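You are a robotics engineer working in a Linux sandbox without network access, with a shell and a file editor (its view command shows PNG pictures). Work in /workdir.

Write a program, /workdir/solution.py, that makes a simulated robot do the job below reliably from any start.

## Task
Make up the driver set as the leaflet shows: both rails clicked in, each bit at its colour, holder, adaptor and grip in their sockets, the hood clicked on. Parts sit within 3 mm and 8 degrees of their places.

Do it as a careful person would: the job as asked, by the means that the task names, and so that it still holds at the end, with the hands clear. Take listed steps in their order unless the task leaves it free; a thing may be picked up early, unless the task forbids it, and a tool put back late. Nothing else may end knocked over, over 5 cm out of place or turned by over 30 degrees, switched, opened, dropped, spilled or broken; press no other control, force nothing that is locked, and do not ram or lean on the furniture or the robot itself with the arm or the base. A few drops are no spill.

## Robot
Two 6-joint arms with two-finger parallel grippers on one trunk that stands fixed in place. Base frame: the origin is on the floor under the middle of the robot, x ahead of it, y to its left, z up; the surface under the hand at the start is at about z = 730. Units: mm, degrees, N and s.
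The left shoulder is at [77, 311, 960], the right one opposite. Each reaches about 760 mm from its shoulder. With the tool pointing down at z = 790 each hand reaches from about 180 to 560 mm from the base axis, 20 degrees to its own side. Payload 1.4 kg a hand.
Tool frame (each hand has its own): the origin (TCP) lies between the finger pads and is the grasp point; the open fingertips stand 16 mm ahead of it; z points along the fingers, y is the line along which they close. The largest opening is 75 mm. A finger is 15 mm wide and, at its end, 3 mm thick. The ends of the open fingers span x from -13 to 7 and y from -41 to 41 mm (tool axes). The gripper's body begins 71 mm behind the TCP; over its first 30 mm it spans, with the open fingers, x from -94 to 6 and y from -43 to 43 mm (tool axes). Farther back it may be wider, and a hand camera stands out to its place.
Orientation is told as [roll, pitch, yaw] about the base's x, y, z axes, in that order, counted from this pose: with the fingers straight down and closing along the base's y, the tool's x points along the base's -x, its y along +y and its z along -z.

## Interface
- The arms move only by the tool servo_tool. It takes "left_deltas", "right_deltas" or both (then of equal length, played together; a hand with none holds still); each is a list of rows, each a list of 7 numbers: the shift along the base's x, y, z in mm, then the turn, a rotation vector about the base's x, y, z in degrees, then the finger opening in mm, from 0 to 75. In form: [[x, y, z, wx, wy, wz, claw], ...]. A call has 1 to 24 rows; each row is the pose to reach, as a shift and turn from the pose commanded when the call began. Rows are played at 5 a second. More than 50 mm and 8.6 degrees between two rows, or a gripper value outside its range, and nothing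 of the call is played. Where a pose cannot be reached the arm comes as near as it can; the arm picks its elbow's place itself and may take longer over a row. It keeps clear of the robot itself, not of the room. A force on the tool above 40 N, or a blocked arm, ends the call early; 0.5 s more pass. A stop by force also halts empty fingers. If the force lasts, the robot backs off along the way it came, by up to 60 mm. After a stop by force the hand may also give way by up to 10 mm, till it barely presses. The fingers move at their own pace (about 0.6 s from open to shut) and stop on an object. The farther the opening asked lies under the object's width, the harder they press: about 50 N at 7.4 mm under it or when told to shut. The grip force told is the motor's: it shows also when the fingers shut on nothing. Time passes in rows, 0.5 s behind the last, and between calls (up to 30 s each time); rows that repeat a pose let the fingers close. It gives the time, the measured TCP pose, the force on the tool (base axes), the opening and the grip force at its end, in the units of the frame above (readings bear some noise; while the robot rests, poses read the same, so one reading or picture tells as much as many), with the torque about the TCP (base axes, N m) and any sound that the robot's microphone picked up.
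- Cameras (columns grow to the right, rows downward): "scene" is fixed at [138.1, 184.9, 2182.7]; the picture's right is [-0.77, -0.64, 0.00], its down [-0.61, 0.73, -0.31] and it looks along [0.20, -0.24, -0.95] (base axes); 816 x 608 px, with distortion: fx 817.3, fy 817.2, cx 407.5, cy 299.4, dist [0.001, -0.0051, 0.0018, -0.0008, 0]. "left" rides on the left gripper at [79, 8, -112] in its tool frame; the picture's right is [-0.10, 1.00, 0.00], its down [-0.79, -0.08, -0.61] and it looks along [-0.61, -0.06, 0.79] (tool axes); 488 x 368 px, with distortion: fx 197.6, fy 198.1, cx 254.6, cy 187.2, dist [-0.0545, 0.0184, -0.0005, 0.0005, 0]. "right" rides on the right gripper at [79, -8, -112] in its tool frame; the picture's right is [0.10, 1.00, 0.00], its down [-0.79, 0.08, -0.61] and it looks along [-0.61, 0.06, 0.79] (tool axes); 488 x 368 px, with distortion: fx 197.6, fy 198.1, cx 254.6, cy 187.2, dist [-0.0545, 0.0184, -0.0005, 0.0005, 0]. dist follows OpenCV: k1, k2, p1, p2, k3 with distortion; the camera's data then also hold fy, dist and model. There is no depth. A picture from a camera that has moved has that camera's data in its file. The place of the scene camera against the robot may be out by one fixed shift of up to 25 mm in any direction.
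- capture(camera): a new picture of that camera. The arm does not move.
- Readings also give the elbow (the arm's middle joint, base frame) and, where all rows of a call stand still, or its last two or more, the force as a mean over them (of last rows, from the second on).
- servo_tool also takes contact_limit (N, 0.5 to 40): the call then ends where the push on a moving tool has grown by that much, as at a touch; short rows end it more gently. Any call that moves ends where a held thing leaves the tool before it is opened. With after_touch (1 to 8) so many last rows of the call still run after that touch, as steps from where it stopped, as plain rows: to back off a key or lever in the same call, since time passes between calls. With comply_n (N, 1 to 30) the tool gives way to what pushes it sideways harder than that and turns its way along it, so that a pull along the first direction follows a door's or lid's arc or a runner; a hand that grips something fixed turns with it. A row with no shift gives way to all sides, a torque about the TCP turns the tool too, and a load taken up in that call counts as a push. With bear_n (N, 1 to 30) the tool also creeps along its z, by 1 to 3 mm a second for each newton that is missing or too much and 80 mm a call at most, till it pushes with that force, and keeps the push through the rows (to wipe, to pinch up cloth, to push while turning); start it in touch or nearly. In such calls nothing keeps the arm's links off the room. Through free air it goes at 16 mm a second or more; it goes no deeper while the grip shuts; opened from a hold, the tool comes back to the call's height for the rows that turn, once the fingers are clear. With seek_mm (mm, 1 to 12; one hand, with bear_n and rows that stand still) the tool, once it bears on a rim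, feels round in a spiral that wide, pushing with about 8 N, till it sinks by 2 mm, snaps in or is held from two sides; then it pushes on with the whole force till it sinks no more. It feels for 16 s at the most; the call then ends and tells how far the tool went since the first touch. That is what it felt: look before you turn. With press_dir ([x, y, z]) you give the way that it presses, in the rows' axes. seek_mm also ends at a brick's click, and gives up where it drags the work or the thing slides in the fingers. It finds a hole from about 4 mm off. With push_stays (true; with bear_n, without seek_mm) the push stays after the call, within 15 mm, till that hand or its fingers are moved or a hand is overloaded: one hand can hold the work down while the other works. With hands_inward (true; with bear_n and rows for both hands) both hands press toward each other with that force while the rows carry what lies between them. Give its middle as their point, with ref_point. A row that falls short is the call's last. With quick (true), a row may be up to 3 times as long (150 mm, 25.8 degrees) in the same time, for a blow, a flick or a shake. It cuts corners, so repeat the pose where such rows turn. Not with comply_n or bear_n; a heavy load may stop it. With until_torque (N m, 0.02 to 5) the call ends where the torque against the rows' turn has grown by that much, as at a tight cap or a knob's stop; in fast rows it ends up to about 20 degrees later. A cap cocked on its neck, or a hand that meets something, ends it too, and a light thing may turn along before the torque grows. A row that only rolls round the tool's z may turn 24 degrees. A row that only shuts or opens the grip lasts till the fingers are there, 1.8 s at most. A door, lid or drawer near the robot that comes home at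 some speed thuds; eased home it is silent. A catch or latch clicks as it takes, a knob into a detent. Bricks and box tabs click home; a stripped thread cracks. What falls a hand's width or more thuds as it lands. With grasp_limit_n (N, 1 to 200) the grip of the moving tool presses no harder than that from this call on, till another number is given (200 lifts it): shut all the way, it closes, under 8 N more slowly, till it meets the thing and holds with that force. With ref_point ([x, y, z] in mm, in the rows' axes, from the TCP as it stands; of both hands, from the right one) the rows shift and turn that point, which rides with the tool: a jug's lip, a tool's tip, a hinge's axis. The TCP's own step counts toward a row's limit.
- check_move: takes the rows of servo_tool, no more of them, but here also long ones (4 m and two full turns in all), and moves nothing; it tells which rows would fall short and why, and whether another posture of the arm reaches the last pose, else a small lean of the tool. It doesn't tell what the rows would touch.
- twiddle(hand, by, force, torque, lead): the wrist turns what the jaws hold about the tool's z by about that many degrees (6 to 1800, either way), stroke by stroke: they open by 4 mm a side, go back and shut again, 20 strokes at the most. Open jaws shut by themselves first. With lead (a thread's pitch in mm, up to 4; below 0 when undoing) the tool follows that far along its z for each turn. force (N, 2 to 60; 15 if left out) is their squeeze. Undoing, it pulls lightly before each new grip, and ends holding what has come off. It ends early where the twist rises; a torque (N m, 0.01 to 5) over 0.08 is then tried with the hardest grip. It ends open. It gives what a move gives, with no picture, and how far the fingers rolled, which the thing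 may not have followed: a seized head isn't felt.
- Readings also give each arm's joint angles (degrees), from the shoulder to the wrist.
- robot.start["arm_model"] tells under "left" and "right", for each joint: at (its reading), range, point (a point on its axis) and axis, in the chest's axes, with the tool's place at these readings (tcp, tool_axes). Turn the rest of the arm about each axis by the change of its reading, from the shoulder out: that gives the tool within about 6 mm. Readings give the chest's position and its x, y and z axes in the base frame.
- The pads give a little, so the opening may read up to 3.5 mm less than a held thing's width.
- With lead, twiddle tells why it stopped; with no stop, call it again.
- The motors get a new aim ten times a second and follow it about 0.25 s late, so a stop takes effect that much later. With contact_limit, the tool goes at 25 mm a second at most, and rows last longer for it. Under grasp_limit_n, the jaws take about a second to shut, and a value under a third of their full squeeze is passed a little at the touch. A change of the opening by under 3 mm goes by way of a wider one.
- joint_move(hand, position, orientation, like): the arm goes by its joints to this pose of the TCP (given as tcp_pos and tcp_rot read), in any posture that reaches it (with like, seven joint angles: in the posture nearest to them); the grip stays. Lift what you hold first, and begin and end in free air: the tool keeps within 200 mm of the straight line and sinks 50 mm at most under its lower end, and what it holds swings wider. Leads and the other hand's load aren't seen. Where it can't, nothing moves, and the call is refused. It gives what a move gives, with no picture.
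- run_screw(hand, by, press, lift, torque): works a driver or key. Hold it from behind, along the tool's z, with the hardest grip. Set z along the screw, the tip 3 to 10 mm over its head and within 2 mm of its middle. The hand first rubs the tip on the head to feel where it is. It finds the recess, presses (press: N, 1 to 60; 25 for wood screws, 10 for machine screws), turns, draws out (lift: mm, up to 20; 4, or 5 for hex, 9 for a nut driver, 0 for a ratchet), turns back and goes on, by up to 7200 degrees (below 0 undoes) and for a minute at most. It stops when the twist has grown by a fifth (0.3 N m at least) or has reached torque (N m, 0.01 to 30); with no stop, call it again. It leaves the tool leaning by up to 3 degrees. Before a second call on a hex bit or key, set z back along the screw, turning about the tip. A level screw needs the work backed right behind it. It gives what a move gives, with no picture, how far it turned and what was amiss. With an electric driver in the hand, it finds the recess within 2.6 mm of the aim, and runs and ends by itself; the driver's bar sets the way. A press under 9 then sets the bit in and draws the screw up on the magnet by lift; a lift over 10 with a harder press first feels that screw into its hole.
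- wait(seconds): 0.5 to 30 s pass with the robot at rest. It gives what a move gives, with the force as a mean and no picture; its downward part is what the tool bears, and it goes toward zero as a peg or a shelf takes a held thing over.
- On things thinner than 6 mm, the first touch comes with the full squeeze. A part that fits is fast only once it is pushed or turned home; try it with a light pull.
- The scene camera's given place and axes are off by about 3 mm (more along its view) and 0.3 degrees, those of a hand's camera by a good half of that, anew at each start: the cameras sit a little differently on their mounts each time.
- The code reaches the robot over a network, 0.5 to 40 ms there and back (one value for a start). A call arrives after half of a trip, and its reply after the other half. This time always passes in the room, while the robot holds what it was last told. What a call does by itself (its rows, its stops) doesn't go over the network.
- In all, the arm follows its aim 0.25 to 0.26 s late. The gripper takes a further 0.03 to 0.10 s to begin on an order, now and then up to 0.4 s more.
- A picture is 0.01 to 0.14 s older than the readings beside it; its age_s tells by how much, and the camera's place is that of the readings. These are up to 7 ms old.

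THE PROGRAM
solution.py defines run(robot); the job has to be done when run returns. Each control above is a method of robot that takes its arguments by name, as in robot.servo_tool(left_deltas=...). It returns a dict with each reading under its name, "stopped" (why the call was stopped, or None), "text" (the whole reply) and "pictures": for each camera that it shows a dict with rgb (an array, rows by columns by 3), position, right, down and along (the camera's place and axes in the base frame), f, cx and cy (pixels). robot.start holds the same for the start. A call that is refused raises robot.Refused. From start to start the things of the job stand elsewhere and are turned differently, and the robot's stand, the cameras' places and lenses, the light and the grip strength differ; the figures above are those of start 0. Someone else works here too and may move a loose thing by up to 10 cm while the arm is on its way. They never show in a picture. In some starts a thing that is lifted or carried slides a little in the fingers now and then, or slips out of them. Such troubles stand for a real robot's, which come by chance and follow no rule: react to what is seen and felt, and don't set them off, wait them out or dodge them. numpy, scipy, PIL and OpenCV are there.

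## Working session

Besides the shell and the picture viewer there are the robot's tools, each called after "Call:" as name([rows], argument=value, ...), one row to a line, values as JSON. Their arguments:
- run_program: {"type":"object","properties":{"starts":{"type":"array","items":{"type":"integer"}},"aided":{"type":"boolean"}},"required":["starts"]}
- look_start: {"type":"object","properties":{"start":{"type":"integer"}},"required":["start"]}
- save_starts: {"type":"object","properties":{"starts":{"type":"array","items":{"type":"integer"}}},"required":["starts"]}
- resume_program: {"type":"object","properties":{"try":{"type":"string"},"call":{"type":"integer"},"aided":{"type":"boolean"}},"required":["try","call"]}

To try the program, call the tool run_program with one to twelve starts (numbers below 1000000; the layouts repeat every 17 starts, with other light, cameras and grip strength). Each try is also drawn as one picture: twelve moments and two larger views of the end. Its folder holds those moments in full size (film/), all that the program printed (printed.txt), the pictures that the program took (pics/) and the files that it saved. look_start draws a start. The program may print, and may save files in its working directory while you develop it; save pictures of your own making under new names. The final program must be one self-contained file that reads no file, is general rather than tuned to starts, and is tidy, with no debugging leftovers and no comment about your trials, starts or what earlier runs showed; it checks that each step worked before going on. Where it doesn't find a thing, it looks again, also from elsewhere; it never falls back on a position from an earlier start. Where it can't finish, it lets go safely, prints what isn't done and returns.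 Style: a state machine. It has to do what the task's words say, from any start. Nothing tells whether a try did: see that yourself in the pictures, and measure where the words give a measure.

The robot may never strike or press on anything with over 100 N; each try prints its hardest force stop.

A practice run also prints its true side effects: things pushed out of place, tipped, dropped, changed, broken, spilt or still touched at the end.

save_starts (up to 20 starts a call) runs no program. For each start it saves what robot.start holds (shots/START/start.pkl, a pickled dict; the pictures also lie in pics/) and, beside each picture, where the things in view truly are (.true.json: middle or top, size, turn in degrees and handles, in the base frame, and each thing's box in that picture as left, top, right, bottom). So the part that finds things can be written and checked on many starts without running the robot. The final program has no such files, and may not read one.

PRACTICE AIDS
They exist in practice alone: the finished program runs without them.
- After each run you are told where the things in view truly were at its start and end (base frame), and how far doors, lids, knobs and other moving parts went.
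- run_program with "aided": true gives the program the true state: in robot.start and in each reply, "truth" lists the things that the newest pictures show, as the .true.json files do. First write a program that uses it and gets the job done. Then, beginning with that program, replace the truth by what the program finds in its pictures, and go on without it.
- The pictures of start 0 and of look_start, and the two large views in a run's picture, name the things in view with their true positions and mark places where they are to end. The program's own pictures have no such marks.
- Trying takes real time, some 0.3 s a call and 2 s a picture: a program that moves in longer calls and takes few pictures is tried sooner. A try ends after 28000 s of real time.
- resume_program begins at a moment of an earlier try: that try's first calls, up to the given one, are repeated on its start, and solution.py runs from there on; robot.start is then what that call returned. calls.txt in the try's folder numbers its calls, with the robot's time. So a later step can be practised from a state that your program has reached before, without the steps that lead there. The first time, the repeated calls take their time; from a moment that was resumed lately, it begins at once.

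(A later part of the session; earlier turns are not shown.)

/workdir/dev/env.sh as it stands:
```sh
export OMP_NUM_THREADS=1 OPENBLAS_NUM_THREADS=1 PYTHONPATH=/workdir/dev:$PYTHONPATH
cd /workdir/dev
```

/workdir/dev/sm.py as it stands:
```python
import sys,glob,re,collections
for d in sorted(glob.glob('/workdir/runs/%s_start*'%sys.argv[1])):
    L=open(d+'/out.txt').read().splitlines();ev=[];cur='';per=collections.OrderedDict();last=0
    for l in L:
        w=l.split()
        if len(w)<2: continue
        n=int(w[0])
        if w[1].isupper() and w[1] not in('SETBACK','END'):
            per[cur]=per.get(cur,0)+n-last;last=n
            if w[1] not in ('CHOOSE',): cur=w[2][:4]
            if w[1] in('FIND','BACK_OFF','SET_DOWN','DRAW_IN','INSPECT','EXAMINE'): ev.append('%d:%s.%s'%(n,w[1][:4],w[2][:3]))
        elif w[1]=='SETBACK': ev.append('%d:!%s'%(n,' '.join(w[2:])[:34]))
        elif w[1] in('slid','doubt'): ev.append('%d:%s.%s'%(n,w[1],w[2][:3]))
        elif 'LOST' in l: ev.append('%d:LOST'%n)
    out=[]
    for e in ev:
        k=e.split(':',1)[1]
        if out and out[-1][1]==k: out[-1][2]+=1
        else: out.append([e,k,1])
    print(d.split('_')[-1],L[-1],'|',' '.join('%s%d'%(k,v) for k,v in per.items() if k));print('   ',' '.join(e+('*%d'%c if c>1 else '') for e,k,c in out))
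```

```bash
cd /workdir; . dev/env.sh; python3 sm.py 035 2>&1 | cut -c1-220 | head -120
```

```text
start103 534 END cpu 83 real 1026 | None23 rail107 red36 oran28 yell26 gree30 blue38 purp32 pink28 whit34 hold27 adap59 grip29 hood35
    27:doubt.rai 42:slid.rai 44:SET_.rai 55:doubt.rai*3 97:slid.rai 100:SET_.rai 110:doubt.rai 268:slid.blu 497:INSP.hoo 503:doubt.hoo*2
start104 538 END cpu 81 real 1027 | None23 grip43 rail77 red38 oran47 yell35 gree33 blue23 purp24 pink31 whit58 hold25 adap40 hood39
    23:FIND.gri 44:doubt.rai*2 83:SET_.rai 98:doubt.rai 130:slid.red 191:slid.ora 329:slid.pin 361:SET_.whi 417:slid.hol 435:doubt.hoo 441:slid.ada 497:INSP.hoo 505:doubt.hoo*2
start105 505 END cpu 82 real 984 | None23 rail100 red28 oran34 yell31 gree27 blue25 purp25 pink26 whit30 hold27 adap38 grip48 hood41
    25:doubt.rai*2 71:!the jaws are empty 73:FIND.rai 77:doubt.rai 91:SET_.rai 102:doubt.rai 226:slid.gre 426:SET_.gri 462:INSP.hoo 470:doubt.hoo 479:slid.hoo
start108 456 END cpu 61 real 908 | None23 rail63 red33 oran32 yell27 gree26 blue32 purp24 pink21 whit32 hold26 adap38 grip27 hood50
    27:doubt.rai*2 100:slid.red 246:slid.pur 349:slid.ada 404:INSP.hoo 412:doubt.hoo 424:slid.hoo
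start111 1183 END cpu 161 real 2320 | None23 yell166 rail84 red26 oran29 gree23 blue29 purp30 pink30 whit61 hold34 adap322 grip35 hood264
    23:FIND.yel 89:doubt.rai 94:!the jaws are empty 96:FIND.rai 100:doubt.rai*2 207:slid.ora 225:FIND.yel 249:!the jaws have something wider 251:FIND.yel 255:doubt.yel 255:FIND.yel 268:SET_.yel 285:!the jaws have somethi
start112 527 END cpu 84 real 1000 | None23 grip26 rail115 red30 oran29 yell33 gree25 blue35 purp29 pink26 whit45 hold35 adap37 hood37
    23:FIND.gri 28:doubt.rai 50:SET_.rai 61:doubt.rai*2 110:SET_.rai 120:doubt.rai 357:slid.whi 488:INSP.hoo 496:doubt.hoo 503:slid.hoo
start113 414 END cpu 64 real 902 | None23 rail45 red26 oran26 yell26 gree26 blue23 purp27 pink29 whit25 hold30 adap40 grip28 hood38
    26:doubt.rai*2 374:INSP.hoo 384:doubt.hoo
start115 522 END cpu 75 real 1036 | None23 rail94 red24 oran24 yell43 gree37 blue36 purp36 pink27 whit34 hold37 adap43 grip27 hood35
    27:doubt.rai 50:SET_.rai 64:doubt.rai*2 100:slid.rai 149:slid.ora 175:slid.yel 224:slid.gre 263:slid.blu 301:slid.pur 355:slid.whi 485:INSP.hoo 491:doubt.hoo*2
start116 627 END cpu 104 real 1242 | None23 rail141 red26 oran34 yell24 gree64 blue25 purp60 pink30 whit67 hold31 adap37 grip24 hood39
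    25:doubt.rai*2 38:SET_.rai 48:doubt.rai*2 91:SET_.rai 109:doubt.rai 124:SET_.rai 136:doubt.rai 260:SET_.gre 347:SET_.pur 440:SET_.whi 466:slid.whi 586:INSP.hoo 592:doubt.hoo*2
start118 497 END cpu 69 real 978 | None23 rail85 red31 oran26 yell28 gree29 blue28 purp26 pink30 whit37 hold33 adap49 grip31 hood39
    27:doubt.rai 41:SET_.rai 52:doubt.rai*2 205:slid.gre 266:slid.pur 287:slid.pin 415:slid.ada 456:INSP.hoo 466:doubt.hoo
```

View /workdir/runs/035_start111/film.png

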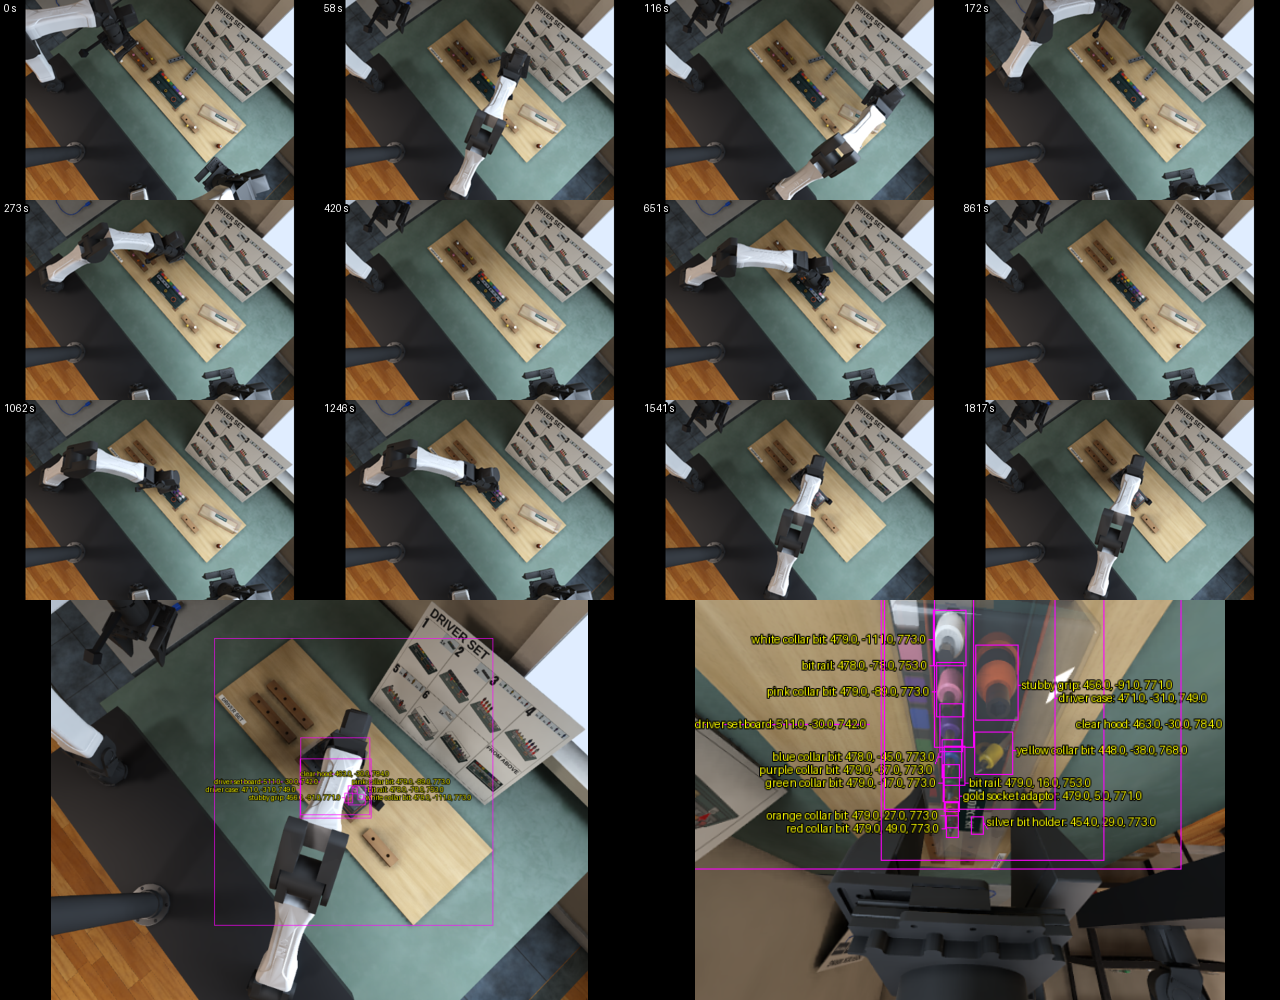

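```bash
cd /workdir; head -c 9000 runs/035_start111/printed.txt | cut -c1-200 | head -90; grep -n "wider\|yellow" runs/035_start111/printed.txt | cut -c1-170 | head -90
```

```text
Not in place: hood
```

```bash
cd /workdir; cat src/25_parts.py src/34_kinds.py
```

```text
# ---------------------------------------------------------------------------------------------
# The things of the job. The board's and the case's origin is under the middle of the case, with
# the colour patches toward +x; a part's origin is the middle of its foot.
# ---------------------------------------------------------------------------------------------

WOOD, BROWN, BROWN_SIDE = (175, 145, 95), (120, 85, 54), (70, 43, 21)
TEAL, TEAL_SIDE, DARK, STEEL, LABEL = (25, 41, 42), (15, 24, 22), (18, 17, 16), (42, 34, 26), (52, 72, 76)
UNKNOWN = (78, 100, 92)                     # taken for whatever no model covers: the table's colour
COLOURS = {"red": ((171, 38, 38), (110, 17, 12)), "orange": ((219, 110, 45), (142, 58, 14)),       # top, side
           "yellow": ((224, 188, 36), (158, 120, 14)), "green": ((45, 108, 45), (39, 86, 32)),
           "blue": ((34, 68, 135), (27, 46, 90)), "purple": ((83, 49, 115), (52, 27, 63)),
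           "pink": ((215, 126, 143), (155, 80, 90)), "white": ((225, 222, 205), (180, 172, 150))}
BIT_PLACES = dict(zip(COLOURS, (80.0, 58.0, 36.0, 14.0, -14.0, -36.0, -58.0, -80.0)))
RACK_HOLES = [(x, y) for x in (-20, 40) for y in (180, 220, 260, 300)]
STAND_HOLES = [(-35, -180), (-35, -235)]
BOARD_X, BOARD_Y, BOARD_THICK = (-100, 180), (-400, 400), 10.0
PLATE, RAIL_X, SOCKET_X, LIP_X = 5.9, 7.0, -16.5, -5.0


def spot(width, height, at=(0, 0), trust=1.0):
    """A round hole, as it looks from above."""
    return rod(width, (height, height + 0.05), DARK, None, at, trust)


def board_shape():
    pieces = [box(BOARD_X, BOARD_Y, (-BOARD_THICK, 0), WOOD, (120, 90, 50), 2.0),
              box(about(-87, 14), about(333.5, 107), (0, 0.05), (205, 200, 190)),
              box(about(-35, 28), about(-207.5, 105), (0, 13.9), BROWN, BROWN_SIDE)]
    pieces += [box(about(x, 28), about(240, 170), (0, 13.9), BROWN, BROWN_SIDE) for x in (-20, 40)]
    pieces += [spot(8.5, 13.9, at) for at in RACK_HOLES + STAND_HOLES]
    for a, b in itertools.product((1, -1), repeat=2):
        pieces += [box(sorted((a * 50, a * 25)), sorted((b * 113, b * 105)), (0, 3.2), BROWN, BROWN_SIDE),
                   box(sorted((a * 50, a * 42)), sorted((b * 113, b * 88)), (0, 3.2), BROWN, BROWN_SIDE)]
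    return Shape(pieces)


def case_shape():
    pieces = [box(about(0, 82), about(0, 208), (0, PLATE), TEAL, TEAL_SIDE)]
    pieces += [box(about(34.1, 13.2), about(y, 17.3), (PLATE, PLATE + 0.05), COLOURS[name][0])
               for name, y in BIT_PLACES.items()]
    for y, top, side in ((60, (170, 170, 170), (35, 50, 52)), (0, (160, 135, 45), (35, 42, 20))):
        at = (SOCKET_X, y)
        pieces += [rod(15, (PLATE, 17.9), side, None, at, 0), rod(15, (17.9, 18.9), top, side, at),
                   hexagon(7, (18.9, 18.95), DARK, None, at)]
    at, top, side = (SOCKET_X, -60.1), (190, 90, 55), (120, 50, 28)
    pieces += [rod(25.3, (PLATE, 15.5), top, side, at, 0.3), rod(25.3, (15.5, 17.5), top, side, at),
               rod(21.2, (17.5, 17.55), (95, 38, 20), None, at)]
    walls = [((-32, -30), (-97.5, 97.5), 12.1), ((20, 22), (-97.5, 97.5), 12.1), ((-32, 22), (95.5, 97.5), 12.1),
             ((-32, 22), (-97.5, -95.5), 12.1), ((-3.4, -1.4), (-93, 93), 11), ((15.4, 17.4), (-93, 93), 11)]
    pieces += [box(x, y, (PLATE, top), TEAL, (19, 36, 41), 0.3) for x, y, top in walls]
    return Shape(pieces)


def rail_shape():
    holes = [hexagon(8, (14, 14.05), (25, 25, 27), None, (x, 0), corner=30) for x in (-33, -11, 11, 33)]
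    return Shape([box(about(0, 88), about(0, 16), (0, 14), (98, 101, 101), (56, 53, 48))] + holes)


def bit_shape(colours):
    return Shape([rod(6.9, (0, 23), (120, 118, 115), STEEL, trust=0.6), rod(11.9, (23, 37.7), *colours),
                  rod((6.6, 4.5), (37.7, 49.5), (75, 68, 58), trust=0.1)])


def held_bit_shape(colours):
    """Between the fingers its top is in shade and its shank mirrors the board."""
    return Shape([rod(6.9, (0, 23), (88, 78, 62), trust=0.4), rod(11.9, (23, 37.7), (42, 38, 38), colours[1]),
                  rod((6.6, 4.5), (37.7, 49.5), DARK, trust=0.3)])


def holder_shape():
    """Its body mirrors what is around it; the shank and the hole in its top show best."""
    return Shape([rod(6.9, (0, 22), (120, 118, 115), (50, 38, 24)), rod(12, (22, 53), (190, 190, 190), (127, 105, 73), trust=0.15),
                  rod(12, (53, 54), (225, 220, 205), (127, 105, 73), trust=0.4), spot(7.2, 54, trust=1.5)])


def adaptor_shape():
    return Shape([rod(7, (0, 21.7), (160, 130, 45), (98, 62, 12)), rod(12.8, (21.7, 34.9), (160, 130, 45), (105, 69, 13)),
                  rod(7.2, (34.9, 45), (180, 155, 65), (103, 66, 11), trust=0.1)])


def grip_shape():
    orange = (125, 51, 23)
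    return Shape([rod((17, 20.3), (0, 5), orange), rod(20.3, (5, 13), orange), rod(20.6, (13, 25), (18, 16, 15)),
                  rod(20.3, (25, 28), orange), rod((20.3, 14.5), (28, 37), orange),
                  rod(10.9, (37, 50), (150, 165, 185), (55, 60, 58)), spot(7, 50)])


def hood_shape():
    """The clear walls hardly show; its red rim and its label do."""
    red, rim = (150, 70, 50), (0, 1.7)
    return Shape([box((-101, 101), (-29.7, -27.7), rim, red), box((-101, 101), (27.7, 29.7), rim, red),
                  box((-101, -99), (-29.7, 29.7), rim, red), box((99, 101), (-29.7, 29.7), rim, red),
                  box(about(0, 61), about(0, 16.4), (60.8, 60.9), LABEL)],
                 [box(about(x, 25), about(0, 58), (0, 60), DARK) for x in np.arange(-87.5, 88, 25)])


def leaflet_shape():
    """The sloping sheet; its origin is the middle of its lower edge."""
    sheet, stand = (Piece(*([(x, y, z) for x, z in ((0, 0), (148, 261), (149, 261), (back, 0))] for y in (-212, 212)),
                          (215, 210, 195)) for back in (1, 149))
    return Shape([sheet], [stand])


def finger_shape(opening):
    """The fingers as the hand's camera sees them, and a mask over the gripper's body."""
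    grey = (52, 52, 54)
    pieces = [box((-100, 12), about(0, max(96, opening + 60)), (-135, -44), grey, None, 0)]
    for s in (1, -1):
        rings = [[(near, s * (opening / 2 + inner), z), (near, s * (opening / 2 + outer), z),
                  (far, s * (opening / 2 + outer), z), (far, s * (opening / 2 + inner), z)]
                 for z, near, far, inner, outer in ((14.1, 7.6, -4.3, -0.4, 2.5), (-12.2, 7.3, -28.3, 0.2, 7.3),
                                                    (-44.5, 6.7, -60, 1.0, 21.3))]
        pieces += [Piece(rings[0], rings[1], grey), Piece(rings[1], rings[2], grey)]
    return Shape(pieces)


# ---------------------------------------------------------------------------------------------
# The parts: how each kind can lie, be held and go into its place.
# ---------------------------------------------------------------------------------------------

def jaws_at(point, axes, drop):
    """The tool's pose when its pads hold a point and their lowest corner is that far below it."""
    x, _, z = -upward(pose(axes=axes)) @ axes
    pad = 4.4 * x
    return pose(point - axes @ (pad, 0, (TIP * z + TIP_HALF * abs(x) - drop - pad * x) / z), axes)


class Grasps:
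    """Ways to hold a part: the tool's pose on it, the jaws' width, a cost, whether the part may be seated
    so, and whether this is one of the plain ways that are reckoned with for taking it anew."""

    def __init__(self, rows):
        self.rows = list(rows)
        self.tools, self.widths, self.costs, self.final, self.plain = (np.array(column) for column in zip(*self.rows))

    def only(self, chosen):
        return Grasps(itertools.compress(self.rows, chosen))


class Part(Body):
    """A loose thing. In the case its foot goes to seat, passing the rim of its place at the height entry."""

    def __init__(self, name, shape, seat, entry):
        super().__init__(shape, None)
        self.name, self.seat, self.entry = name, pose(seat, turn(-90 * EZ)), entry
        self.middle, self.span = np.array([0, 0, shape.cloud[:, 2].max() / 2]), np.ptp(shape.cloud[:, 0])
        self.found = self.seated = self.askew = self.keyed = self.racked = False
        self.anchor = self.rail = self.lead_in = self.lost_at = self.lead = None
        self.misses, self.rivals, self.refuted = [], [], []
        self.tries = self.searches = self.finds = self.strokes = 0
        self.free_shape = self.held_shape = self.outline = shape
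        self.sweeps = [(300, 7, 12)]        # how its edges are sought near its colours: poses, shift, turn

    @property
    def centre(self):
        return carry(self.frame, self.middle)

    def refuted_at(self, centre):
        """Whether the jaws have told that what stands there is something else."""
        return any(length(centre - place) < 8 for place in self.refuted)

    def set_held(self, held):
        self.on_hand, self.shape = held, self.held_shape if held else self.free_shape

    def held_by(self, tool, final):
        """The grasp that the jaws end in when they shut at this pose on the part."""
        frame = self.squared(inverse(tool))
        return inverse(frame), self.breadth(frame), 0.0, final, False


class Peg(Part):
    """A round part that is held at its waist. lead_in: how far a six-sided foot goes in at any turn."""

    def __init__(self, name, shape, seat, entry, width, waist, lead_in=None):
        super().__init__(name, shape, seat, entry)
        self.width, self.waist, self.lead_in = width, waist, lead_in
        self.weights = np.array([1, 1, 0.25, 0.25, 0.25, 0.12 if lead_in else 0.02])
        self.lying, self.reverse = pose((-waist, 0, width / 2), turn(90 * EY)), pose((0, 0, 2 * waist), turn(180 * EX))
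        self.rests = [(np.eye(4), [0]), (self.lying, range(0, 360, 10))]

    def resting_play(self, frame, shift, spin):
        return np.array([shift, shift, 0.1, 0.3, 0.3, 0.01 if frame[2, 2] > 0.9 else spin])

    def doubles(self, frame):
        """This resting pose and those that look much like it."""
        return [frame] if frame[2, 2] > 0.9 else [frame, frame @ self.reverse]

    def lie(self):
        """Where it is best taken hold of, and the way of its length."""
        return carry(self.frame, self.waist * EZ), self.frame[:3, 2]

    def breadth(self, frame):
        return self.width

    def seats(self):
        """Turns about its axis at which it may go in."""
        return level_poses([(0, 0, 0)], range(0, 360, 60 if self.keyed else 20))

    def stages(self):
        """Poses in which it can rest, each with a pose from which it comes to rest so when it is let go."""
        return [(np.eye(4), np.eye(4)), (self.lying, self.lying)]

    def grasps(self):
        rows, radius = [], self.width / 2
        for heading, lean, drop in lattice(range(0, 360, 15), (-10, 0, 10, 20, 30, 40, 50), (9.5, 5.5)):
            tool = jaws_at((0, 0, self.waist), tool_axes(heading, lean), drop)
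            rows.append((tool, self.width, 0.8 * (drop < 7), lean >= 0, drop > 7))
        for heading, lean, tilt, floor in lattice((0, 180), (-37, -33, -29, -25, -15, 0, 15, 25, 33, 38),
                                                  (0, 15, -15), (0.5, 2.8)):
            drop = (radius - floor - (radius + TIP_THICK) * abs(np.sin(np.radians(tilt)))) / np.cos(np.radians(tilt))
            if drop > 2.4:
                tool = jaws_at((0, 0, radius), turn(EX * tilt) @ tool_axes(heading, lean), drop)
                rows.append((inverse(self.lying) @ tool, self.width, 0.5 + max(5 - drop, 0), False, tilt == 0))
        return Grasps(rows)

    def squared(self, frame):
        """A pose in the hand, made such as the shut jaws leave it."""
        waist, axis = carry(frame, (0, 0, self.waist)), frame[:3, 2]
        axes = turn(np.degrees(np.cross(axis, unit(axis * (1, 0, 1))))) @ frame[:3, :3]
        return pose(waist * (1, 0, 1) - axes[:, 2] * self.waist, axes)


class Block(Part):
    """A long box that is held across its width. floor: how far above its foot the fingers have to end."""

    def __init__(self, name, shape, seat, entry, size, floor, rolls=(0,)):
        super().__init__(name, shape, seat, entry)
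        self.size, self.width, self.floor = size, size[1], floor
        self.weights = np.array([1, 0.8, 0.25, size[0] / 250, 0.3, size[0] / 140])
        self.rolls, self.faces = rolls, [self.rolled(roll) for roll in rolls]
        self.rests = [(face, np.arange(0, 360, 500 / size[0])) for face in self.faces[::2]]

    def rolled(self, angle):
        """Its pose on a floor when it is rolled about its length."""
        cos, sin = np.abs(turn(EX * angle)[1:, 1])
        axes = turn(EX * angle)
        return pose(EZ * (self.size[1] * sin + self.size[2] * cos) / 2 - axes @ self.middle, axes)

    def resting_play(self, frame, shift, spin):
        return np.array([shift, shift, 0.1, 0.1, 0.1, spin * 50 / self.size[0]])

    def doubles(self, frame):
        """This resting pose and those that look much like it."""
        frames = np.array([frame @ pose(self.middle, turn(EX * roll)) @ pose(-self.middle) for roll in self.rolls])
        lows = carry_each(frames, self.shape.cloud)[..., 2].min(1)
        return shifted(frames, np.outer(lows[0] - lows, EZ))

    def lie(self):
        return self.centre, self.frame[:3, 0]

    def like_before(self, frame):
        """Of this pose and the same turned end for end, the one that is more like the last."""
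        return frame if self.frame is None or frame[:3, 0] @ self.frame[:3, 0] > 0 else frame @ self.seats()[1]

    def breadth(self, frame):
        """How wide it is between the jaws at this pose in the hand."""
        return self.size[1 + int(abs(frame[1, 2]) > abs(frame[1, 1]))]

    def seats(self):
        return level_poses([(0, 0, 0)], (0, 180))

    def stages(self):
        return [(face, face) for face in self.faces]

    def grasps(self):
        rows, leans = [], (-12, 0, 10, 20, 28, 35) + (41,) * (self.size[2] < 30)
        for face in self.faces:
            upright = face is self.faces[0]
            wide, high = self.size[1:] if abs(face[2, 2]) > 0.5 else self.size[:0:-1]
            level = {self.floor: 0.0, max(high - 26, 3.0): 0.0} if upright else {3.0: 0.0, high - 6.0: 0.7}
            for tilt in (0, 8, -8, 15, -15, 21, -21, 26, -26, 29, -29, 32, -32, 35, -35, 38, -38):
                cos, sin, side = np.cos(np.radians(tilt)), np.sin(np.radians(tilt)), np.copysign(0.5, tilt)
                ends = level if tilt == 0 else {max(high - (wide * abs(sin) + 11) / cos - 2, 0.4): 1.0}
                for (floor, cost), heading, lean, along in itertools.product(
                        ends.items(), (0, 180), leans, (0, 9, -9, 18, -18, 33, -33)):
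                    near = np.array([along, -side * wide, floor + TIP_THICK * abs(sin)])
                    rise = high - near[2]
                    width, overlap = wide * cos + rise * abs(sin), rise * cos - wide * abs(sin)
                    if overlap > 1.0 and width < 69:
                        tipped = turn(EX * tilt)
                        point = near + tipped @ (0, side * width, 4)
                        tool = jaws_at(point, tipped @ tool_axes(heading, lean), 4)
                        final = upright and tilt == 0 and floor >= self.floor
                        risk = (along / 24) ** 2 + (wide * sin) ** 2 / 20 + 200 / overlap ** 3 + 5 * (abs(tilt) > 18)
                        rows.append((inverse(face) @ tool, width, cost + risk, final and abs(along) < 20,
                                     tilt == 0 and abs(along) in (0, 18 * final)))
        return Grasps(rows)

    def squared(self, frame):
        """A pose in the hand, made such as the shut jaws leave it. Sloping jaws roll it about its lower edge."""
        across = frame[:3, 1 + int(abs(frame[1, 2]) > abs(frame[1, 1]))]
        roll = angle_between(across, EY * across[1])
        axes = turn(unit(np.cross(across, EY * across[1])) * roll) @ frame[:3, :3]
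        corners = lattice([0], (-0.5, 0.5), (-0.5, 0.5)) * self.size * (roll > 6)
        pivot = max(corners, key=lambda corner: abs(frame[1, :3] @ corner) + 0.01 * frame[2, :3] @ corner)
        middle = carry(frame, self.middle + pivot) - axes @ pivot
        return pose(middle * (1, 0, 1) - axes @ self.middle, axes)


class Rail(Block):
    """It can lie on any long face. Only its holes tell which: clues are votes on the way that they face."""

    ROW = lattice(range(-33, 34, 11), [0], [14])            # its holes and the flats between them

    def __init__(self, y):
        super().__init__("rail", rail_shape(), (RAIL_X, y, PLATE), 5.1, (88, 16, 14), 7.7, (0, 180, 90, -90))
        self.clues, self.sweeps = [], [(1800, (34, 17), 14), (150, 3, 4)]
        self.outline = Shape(self.shape.pieces[:1])

    def votes(self, frames):
        ways, votes = np.reshape([way for way, _ in self.clues], (-1, 3)), [vote for _, vote in self.clues]
        agreement = np.array(frames)[:, :3, 2] @ ways.T
        return np.where(agreement > 0.4, agreement, 0) @ votes

    @property
    def unread(self):
        """Whether it is still open which way its holes face."""
        votes = self.votes(self.doubles(self.frame))
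        return votes.max() <= 0 and np.count_nonzero(votes) < 2

    def turn_right(self, allowed=lambda frame: True):
        """Of the allowed poses that look alike, takes on the one that fits the clues best."""
        frames = list(filter(allowed, self.doubles(self.frame))) or [self.frame]
        self.frame = frames[self.votes(frames).clip(-1, 9).argmax()]

    def stages(self):
        """It can also be let go on an edge, to tip over."""
        tips = (0, 34), (0, -34), (90, 28), (-90, -28)
        return super().stages() + [(self.rolled(roll), self.rolled(roll + lean)) for roll, lean in tips]


def set_of_parts():
    """The parts in the leaflet's order."""
    parts = [Rail(47), Rail(-47)]
    parts += [Peg(name + " bit", bit_shape(COLOURS[name]), (RAIL_X, y, 8), 12, 12, 31, 3) for name, y in BIT_PLACES.items()]
    parts.append(Peg("holder", holder_shape(), (SOCKET_X, 60, PLATE), 13, 12, 38, 2))
    for number, (bit, colours) in enumerate(zip(parts[2:], COLOURS.values())):
        bit.rail, bit.held_shape = parts[number // 4], held_bit_shape(colours)
    for peg in parts[2:]:
        peg.racked = True
    return parts + [Peg("adaptor", adaptor_shape(), (SOCKET_X, 0, PLATE), 13, 13, 29, 2),
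                    Peg("grip", grip_shape(), (SOCKET_X, -60, PLATE), 11.6, 20, 26),
                    Block("hood", hood_shape(), (LIP_X, 0, PLATE), 6.2, (200, 58, 60), 34.0)]
```

```bash
cd /workdir; cat src/36_finder.py
```

```text
# ---------------------------------------------------------------------------------------------
# Finding parts: first by colours that nothing known explains, then by their edges.
# ---------------------------------------------------------------------------------------------

SIGHT, CLOSE_SIGHT = 300.0, 250.0           # how far off a part is made out on open ground, and among other things
WORK_WIDTH = 490.0                          # to either side of the board's middle; other things stand beyond
LEANING_PLAY = np.array([2, 2, 1, 3, 3, 3])
LENIENT = np.float32([0.7, 0.55, 0.55, 0.55])       # a part's colours are less sure than the background's


def tones(colours):
    """Colours as brightness and tint, scaled so that 1 is a plain difference."""
    colours = np.float32(colours) + 10
    total = colours.sum(-1, keepdims=True)
    return np.concatenate([np.log(total) / 0.4, colours / total / 0.035], -1)


def apart(these, those):
    gap = these - those
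    return np.sqrt(np.einsum("...c,...c->...", gap, gap))


def colour_gain(view, bodies):
    """How the camera renders each colour, told by the board's wood."""
    grid = lattice(*(range(0, size, 6) for size in view.valid.shape[::-1]))[None]
    wood = view.inside(grid) & (np.abs(view.cast(bodies, grid)[0] - WOOD) < 1).all(-1)
    return np.median(view.read(grid)[wood], axis=0) / WOOD if wood.sum() > 30 else np.ones(3)


def presence(view, bodies, body, gain):
    """How much more the picture's colours are those of a body than those of what lies behind it."""
    pixels = view.project(carry(body.frame, body.shape.cloud))
    grid = lattice(*np.linspace(pixels.min(0), pixels.max(0), 25).T)[None]
    own, _, owner, trust = view.cast(bodies + [body], grid)
    mine = (owner == len(bodies)) & view.inside(grid) & (trust > 0.12)
    shown, own, behind = (tones(colours[mine]) for colours in (view.read(grid) / gain, own, view.cast(bodies, grid)[0]))
    return np.sum(apart(shown, behind).clip(0, 3) - apart(shown * LENIENT, own * LENIENT).clip(0, 3)) / (len(own) + 1)


class Finder:
    """What one view shows besides the known bodies, of which the board is the first."""

    def __init__(self, view, bodies, ground):
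        self.view, self.bodies, self.ground, self.top = view, list(bodies), ground, bodies[0].frame[2, 3]
        self.holes = bodies[0].frame @ level_poses([hole + (0,) for hole in RACK_HOLES + STAND_HOLES], [-90])
        rows, columns = view.valid.shape
        self.grid = np.stack(np.meshgrid(np.arange(0, columns, 2.0), np.arange(0, rows, 2.0)), -1)
        drawn, _, owner, _ = view.cast(bodies, self.grid)
        soft = cv2.GaussianBlur(view.image, (0, 0), 0.7)
        coarse, valid = soft[::2, ::2], view.valid[::2, ::2]
        gain = colour_gain(view, bodies)
        table = valid & (owner < 0) & (apart(tones(coarse / gain), tones(UNKNOWN)) < 2)
        if table.sum() > 300:
            drawn[owner < 0] = np.median(coarse[table], axis=0) / gain
        self.tones, self.unlikes = tones(soft / gain), {}
        self.odd = apart(self.tones, tones(cv2.medianBlur(np.uint8(soft), 61) / gain))
        expected = tones(np.pad(drawn.repeat(2, 0).repeat(2, 1), ((2, 2), (2, 2), (0, 0)), "edge"))
        for down, right in itertools.product((0, 2, 4), repeat=2):
            self.odd = np.minimum(self.odd, apart(self.tones, expected[down:down + rows, right:right + columns]))
        self.open = view.valid & ~self.widened(np.isin(owner, [k for k, body in enumerate(bodies) if body.on_hand]))
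        solid = [k for k, body in enumerate(bodies) if isinstance(body, Part) and body.shape.bulk == body.shape.pieces]
        self.odd[self.widened(np.isin(owner, solid) | (apart(drawn, LABEL) < 1))] = 0
        self.known = Edges(view, bodies, 2.0)
        offset, alike = self.known.match(view, 2.0)
        self.confirmed = (alike > 0.6) & (np.abs(offset) < 1.2)
        explained = np.zeros((rows, columns), np.uint8)
        explained[tuple(np.round(self.known.pixels[self.confirmed]).astype(int).T[::-1])] = 1
        self.rest = copy.copy(view)         # the view without the edges that are explained
        self.rest.blurred = {1.5: view.slopes(1.5) * (1 - cv2.dilate(explained, np.ones((5, 5))))[..., None]}

    def widened(self, mask):
        """A mask on the coarse grid, as one on the picture with a small rim."""
        rows, columns = self.view.valid.shape
        return cv2.dilate(np.uint8(mask), np.ones((3, 3))).repeat(2, 0).repeat(2, 1)[:rows, :columns] > 0

    def unlike(self, colour):
        if tuple(colour) not in self.unlikes:
            self.unlikes[tuple(colour)] = apart(self.tones * LENIENT, tones(colour) * LENIENT).clip(0.6)
        return self.unlikes[tuple(colour)]

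    def speaks_for(self, piece):
        """How much each pixel speaks for this piece. A thin red one shows only as a line of its tint."""
        if np.ptp(piece.corners, axis=0).min() < 2.5:
            line = cv2.morphologyEx(self.tones[..., 1] - self.tones[..., 2], cv2.MORPH_TOPHAT, np.ones((7, 7)))
            return cv2.dilate(3 * line * (self.odd > 0.25) - 1, np.ones((3, 3)))
        return np.minimum(self.odd, 2.5) - np.minimum(self.unlike(piece.colours[0]), self.unlike(piece.colours[-1]))

    def evidence(self, part):
        """Points inside the part, their pieces and weights, and each piece's picture of what speaks for it."""
        pieces = [piece for piece in part.shape.pieces if piece.trust > 0.5 and np.ptp(piece.corners, axis=0).min() > 1]
        samples = [piece.samples() for piece in pieces]
        which = np.repeat(np.arange(len(pieces)), [len(points) for points in samples])
        weights = np.array([1.0 + (np.ptp(piece.corners, axis=0)[:2].min() > 11) for piece in pieces])[which]
        maps = np.clip([self.speaks_for(piece) for piece in pieces], -1, 1.5) * self.open
        return np.vstack(samples), which, weights / weights.sum(), maps

    def likeness(self, evidence, frames):
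        """How well the colours fit the part at each frame, as far as it is in sight."""
        points, which, weights, maps = evidence
        pixels = self.view.pixels(carry_each(inverse(self.view.camera) @ frames, points))
        at = np.clip(pixels + 0.5, 0, np.float32(self.open.shape[::-1]) - 1).astype(np.int32)
        return maps[which, at[..., 1], at[..., 0]] @ weights / (self.open[at[..., 1], at[..., 0]] @ weights).clip(0.6)

    def guesses(self, part, evidence, floors):
        """The part in each of its rests at each pixel that has its colours."""
        points, which, weights, maps = evidence
        main = np.bincount(which, weights).argmax()
        anchor = points[which == main].mean(0)
        strength = cv2.blur(maps[main].clip(0), (5, 5))[::2, ::2]
        rays = self.view.ground(self.grid, self.top + anchor[2] / 2) - self.view.camera[:3, 3]
        strength[(np.linalg.norm(rays, axis=-1) > SIGHT + 25) | (rays @ self.view.camera[:3, 2] < 0)] = 0
        pixels = self.grid[strength > max(0.15, np.sort(strength, axis=None)[-600])]
        for (rest, headings), (floor, within) in itertools.product(part.rests, floors):
            held = carry(rest, anchor)
            places = self.view.ground(pixels, self.top + floor + held[2]) - EZ * held[2]
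            places = places[(np.abs(self.ground.under(places) - self.top - floor) < within)
                            & (np.abs(places[:, 1] - self.bodies[0].frame[1, 3]) < WORK_WIDTH)]
            for some in np.array_split(places, len(places) * len(headings) // 4000 + 1) if len(places) else []:
                yield level_poses(some, headings) @ shifted(rest, -held * (1, 1, 0))

    @staticmethod
    def around(part, frame, count, shift, spin):
        """Poses spread evenly about this one: shifted on the floor, along and across, and turned if that shows."""
        centre, shows = carry(frame, part.middle), np.ptp(part.rests[0][1]) > 0 or frame[2, 2] < 0.9
        steps = (2 * qmc.Halton(3, scramble=False).random(count) - 1) * (*np.broadcast_to(shift, 2), spin * shows)
        turns = pose(centre) @ level_poses([(0, 0, 0)], steps[:, 2]) @ pose(-centre)
        return shifted(turns @ frame, steps * (1, 1, 0) @ turn(EZ * azimuth(frame[:, 0])).T)

    def leaning(self, part, frame):
        """The poses near this one in which the part would lean on uneven ground and that fit the edges best."""
        trial = Body(part.outline, frame)
        for count, shift, spin in ((110, 13, 14), (50, 4, 5)):
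            level = nudged(trial.frame, np.r_[0, 0, 0, np.degrees(np.cross(trial.frame[:3, :3] @ frame[2, :3], EZ))])
            laid = np.array([self.ground.laid(part, some) for some in self.around(part, level, count, shift, spin)])
            laid = laid[laid[:, 2, :3] @ frame[2, :3] < 0.999]
            if not len(laid):
                return []
            trial.frame = laid[len(laid) // 2]
            sweep(self.rest, [trial], trial, np.concatenate([self.around(part, some, 20, shift / 4, spin / 4) for some in laid]), 1.5)
        return part.doubles(trial.frame)

    def drop(self, part, frame):
        """How far this pose is from one in which the part would rest."""
        return np.abs(np.diff(carry_each(np.array([frame, self.ground.laid(part, frame)]), part.shape.cloud)[..., 2], axis=0)).mean()

    def settle(self, part, start, evidence, in_hole=False, askew=False):
        """Fits the part from this pose and tells the merit of the fit."""
        trial = Body(part.shape, start, LEANING_PLAY if askew else part.resting_play(start, 0.7 if in_hole else 3, 6))
        scene = [body.backdrop() for body in self.bodies] + [trial]
        if not in_hole:
            search(self.view, scene, trial, rounds=(2.0, 1.2))
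        fit([self.view], scene, (2.5, 1.5))
        if askew and trial.match > 0.5:     # one view leaves its depth open: it is where it would rest
            ray = unit(carry(trial.frame, part.middle) - self.view.camera[:3, 3])
            trial.frame = min((shifted(trial.frame, ray * depth) for depth in range(-9, 16, 3)),
                              key=lambda frame: self.drop(part, frame))
            fit([self.view], scene, (2.5, 1.5))
        cloud, trial.centre = carry(trial.frame, part.shape.cloud), carry(trial.frame, part.middle)
        trial.in_hole, trial.askew, trial.rivals = in_hole, askew, []
        trial.among = not in_hole and self.ground.under(cloud[cloud[:, 2] < cloud[:, 2].min() + 5]).max() > self.top + 4
        trial.colour = self.likeness(evidence, trial.frame[None])[0]
        drop = 0 if in_hole else self.drop(part, trial.frame)
        oddity = 0.08 * askew + 0.05 * (1 - start[2, 2]) + np.clip((drop - 1.5) / 10, 0, 0.45)
        trial.merit = trial.match + min(len(evidence[0]) / 50, 0.5) * np.clip(trial.colour, in_hole - 1, 1) - oddity
        trial.rank = trial.merit + 0.3 * np.log1p(trial.seen * trial.match) - 0.3 * askew
        trial.credible = self.credible(part, trial)
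        return trial

    def credible(self, part, trial):
        """Whether the fit is good, near and in plain sight, and the edges that it would hide are hidden indeed."""
        cloud = carry(trial.frame, part.shape.cloud)
        pixels = np.clip(self.view.project(cloud) + 0.5, 0, np.array(self.open.shape[::-1]) - 1).astype(int)
        trial.sight = self.open[pixels[:, 1], pixels[:, 0]].mean()
        reach = length(cloud.mean(0) - self.view.camera[:3, 3])
        hidden = np.all([self.view.cast([trial], self.known.pixels + side * self.known.across)[2] == 0
                         for side in (-2, 2)], axis=0) if len(self.confirmed) else []
        trial.through = 0 if trial.in_hole else self.confirmed[hidden].sum() / (np.sum(hidden) + 4 + trial.seen / 10)
        trial.reach = reach  #D
        if trial.among and (trial.through > 0.25 or reach > CLOSE_SIGHT or trial.seen < 20):
            return False
        return (trial.sight > 0.7 and (trial.through < 0.35 or trial.match > 0.8 or trial.merit > 1.1)
                and reach < SIGHT and trial.seen > 8 and trial.match > 0.25 + min(trial.seen, 100) / 300 and trial.merit > 0.7)

    def in_holes(self, part):
        """The best fit of a part in the holes of the racks, or of a block that has fallen in its own seat."""
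        if not part.lead_in and (isinstance(part, Peg) or part.lost_at is None):
            return None
        holes = self.holes if part.lead_in else (self.bodies[1].frame @ part.seat)[None]
        evidence, near = self.evidence(part), self.view.inside(self.view.project(holes[:, :3, 3]))
        scores = np.where(near, self.likeness(evidence, holes), -9)
        enough = 0.2 if part.lead_in and len(evidence[0]) > 15 else -2          # few points tell nothing against it
        trials = [self.settle(part, hole, evidence, True) for hole in holes[scores > enough]]
        return max((trial for trial in trials if trial.credible), key=lambda trial: trial.merit, default=None)

    def candidates(self, part, evidence, anywhere):
        """Poses at the places that have the part's colours, with a score for colours and edges."""
        batches = list(self.guesses(part, evidence, [(-BOARD_THICK, 2), (0, 4)] + [(9, 6)] * anywhere))
        if not batches:
            return
        frames, scores = np.concatenate(batches), np.concatenate([self.likeness(evidence, some) for some in batches])
        centres, others = carry_each(frames, [part.middle])[:, 0], [body.backdrop() for body in self.bodies[:2]]
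        for _ in range(50 if anywhere else 20):
            k = scores.argmax()
            if scores[k] < 0.12:
                break
            trial = Body(part.outline, frames[k])
            for count, shift, spin in part.sweeps:
                edges = sweep(self.rest, others + [trial], trial, self.around(part, trial.frame, count, shift, spin), 1.5)
            yield edges + 0.25 * min(self.likeness(evidence, trial.frame[None])[0], 1), trial.frame
            alike = (np.abs(frames[:, 2, 2] - frames[k, 2, 2]) < 0.5) | isinstance(part, Block)
            scores[alike & (np.linalg.norm(centres - centres[k], axis=1) < 14)] = -1

    def fits_on_floors(self, part, evidence, anywhere):
        """Fits from the best candidates; near uneven ground also askew."""
        ranked = sorted(self.candidates(part, evidence, anywhere), key=lambda pair: -pair[0])
        centres = carry_each(np.reshape([frame for _, frame in ranked], (-1, 4, 4)), [part.middle])
        twins = np.tril(np.linalg.norm(centres - centres[:, 0], axis=2) < 4, -1).any(1)
        for score, frame in list(itertools.compress(ranked, ~twins))[:6 if anywhere else 3]:
            if score < 0.6 * ranked[0][0]:
                break
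            trials = [self.settle(part, start, evidence) for start in part.doubles(frame)]
            cloud = carry(frame, part.shape.cloud)
            floor = cloud[:, 2].min()
            around = self.ground.under(cloud[cloud[:, 2] < floor + 5, None] + lattice((-8, 0, 8), (-8, 0, 8), [0]))
            if np.abs(around - floor).max() > 4 and 0.3 < max(trial.match for trial in trials) < 0.85:
                trials += [self.settle(part, start, evidence, askew=True) for start in self.leaning(part, frame)]
            yield from trials

    def on_floors(self, part, anywhere=False):
        """The best fit of a part on the table or the board, or also on what stands there.
        Its rivals, the poses that fit nearly as well, are tried first in the next view, each with its handicap."""
        if part.racked and not anywhere:
            return None
        evidence = self.evidence(part)
        trials = [self.settle(part, frame, evidence, askew=askew) for frame, askew, _ in part.rivals]
        for trial, (*_, handicap) in zip(trials, part.rivals):
            trial.rank += (0.6 - handicap) / 2
        if isinstance(part, Peg) and trials:
            trials += [self.settle(part, frame, evidence, askew=trials[0].askew)
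                       for frame in part.doubles(trials[0].frame)[1:]]
        if not any(trial.credible and trial.match > 0.68 and not trial.askew for trial in trials):
            trials += self.fits_on_floors(part, evidence, anywhere)
        trials.sort(key=lambda trial: -trial.rank)
        best = next((trial for trial in trials if trial.credible and (anywhere or not trial.among)), None)
        near = [trial for trial in trials if best and length(trial.centre - best.centre) < 30]
        if not near or (near[0] is not best and length(step_between(near[0].frame, best.frame)) > 8):
            return None
        if isinstance(part, Peg) and trials[0].rank > near[0].rank + 0.25:
            return None
        for trial in near:
            if trial.rank > best.rank - 0.6 and len(best.rivals) < 8 and all(
                    length(step_between(trial.frame, rival[0])) > 8 for rival in best.rivals):
                best.rivals.append((trial.frame, trial.askew, best.rank - trial.rank))
        return best

    def assign(self, parts, sought=None):
        """The parts that this view shows, each with its fit. The surest has the first claim to a place."""
        parts = list(parts)
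        for spot in (self.in_holes, lambda part: self.on_floors(part, part is sought)):
            fits = {part: spot(part) for part in parts}
            while any(fits.values()):
                part = max((part for part in fits if fits[part]),
                           key=lambda part: fits[part].merit - part.refuted_at(fits[part].centre))
                best = fits.pop(part)
                parts.remove(part)
                yield part, best
                covered = self.widened(self.view.cast([best], self.grid)[2] == 0)
                self.odd[covered] = 0
                self.bodies.append(best)
                self.holes = self.holes[np.linalg.norm(self.holes[:, :3, 3] - best.frame[:3, 3], axis=1) > 4]
                for other, trial in fits.items():
                    if trial and covered[self.widened(self.view.cast([trial], self.grid)[2] == 0)].any():
                        fits[other] = spot(other)
```

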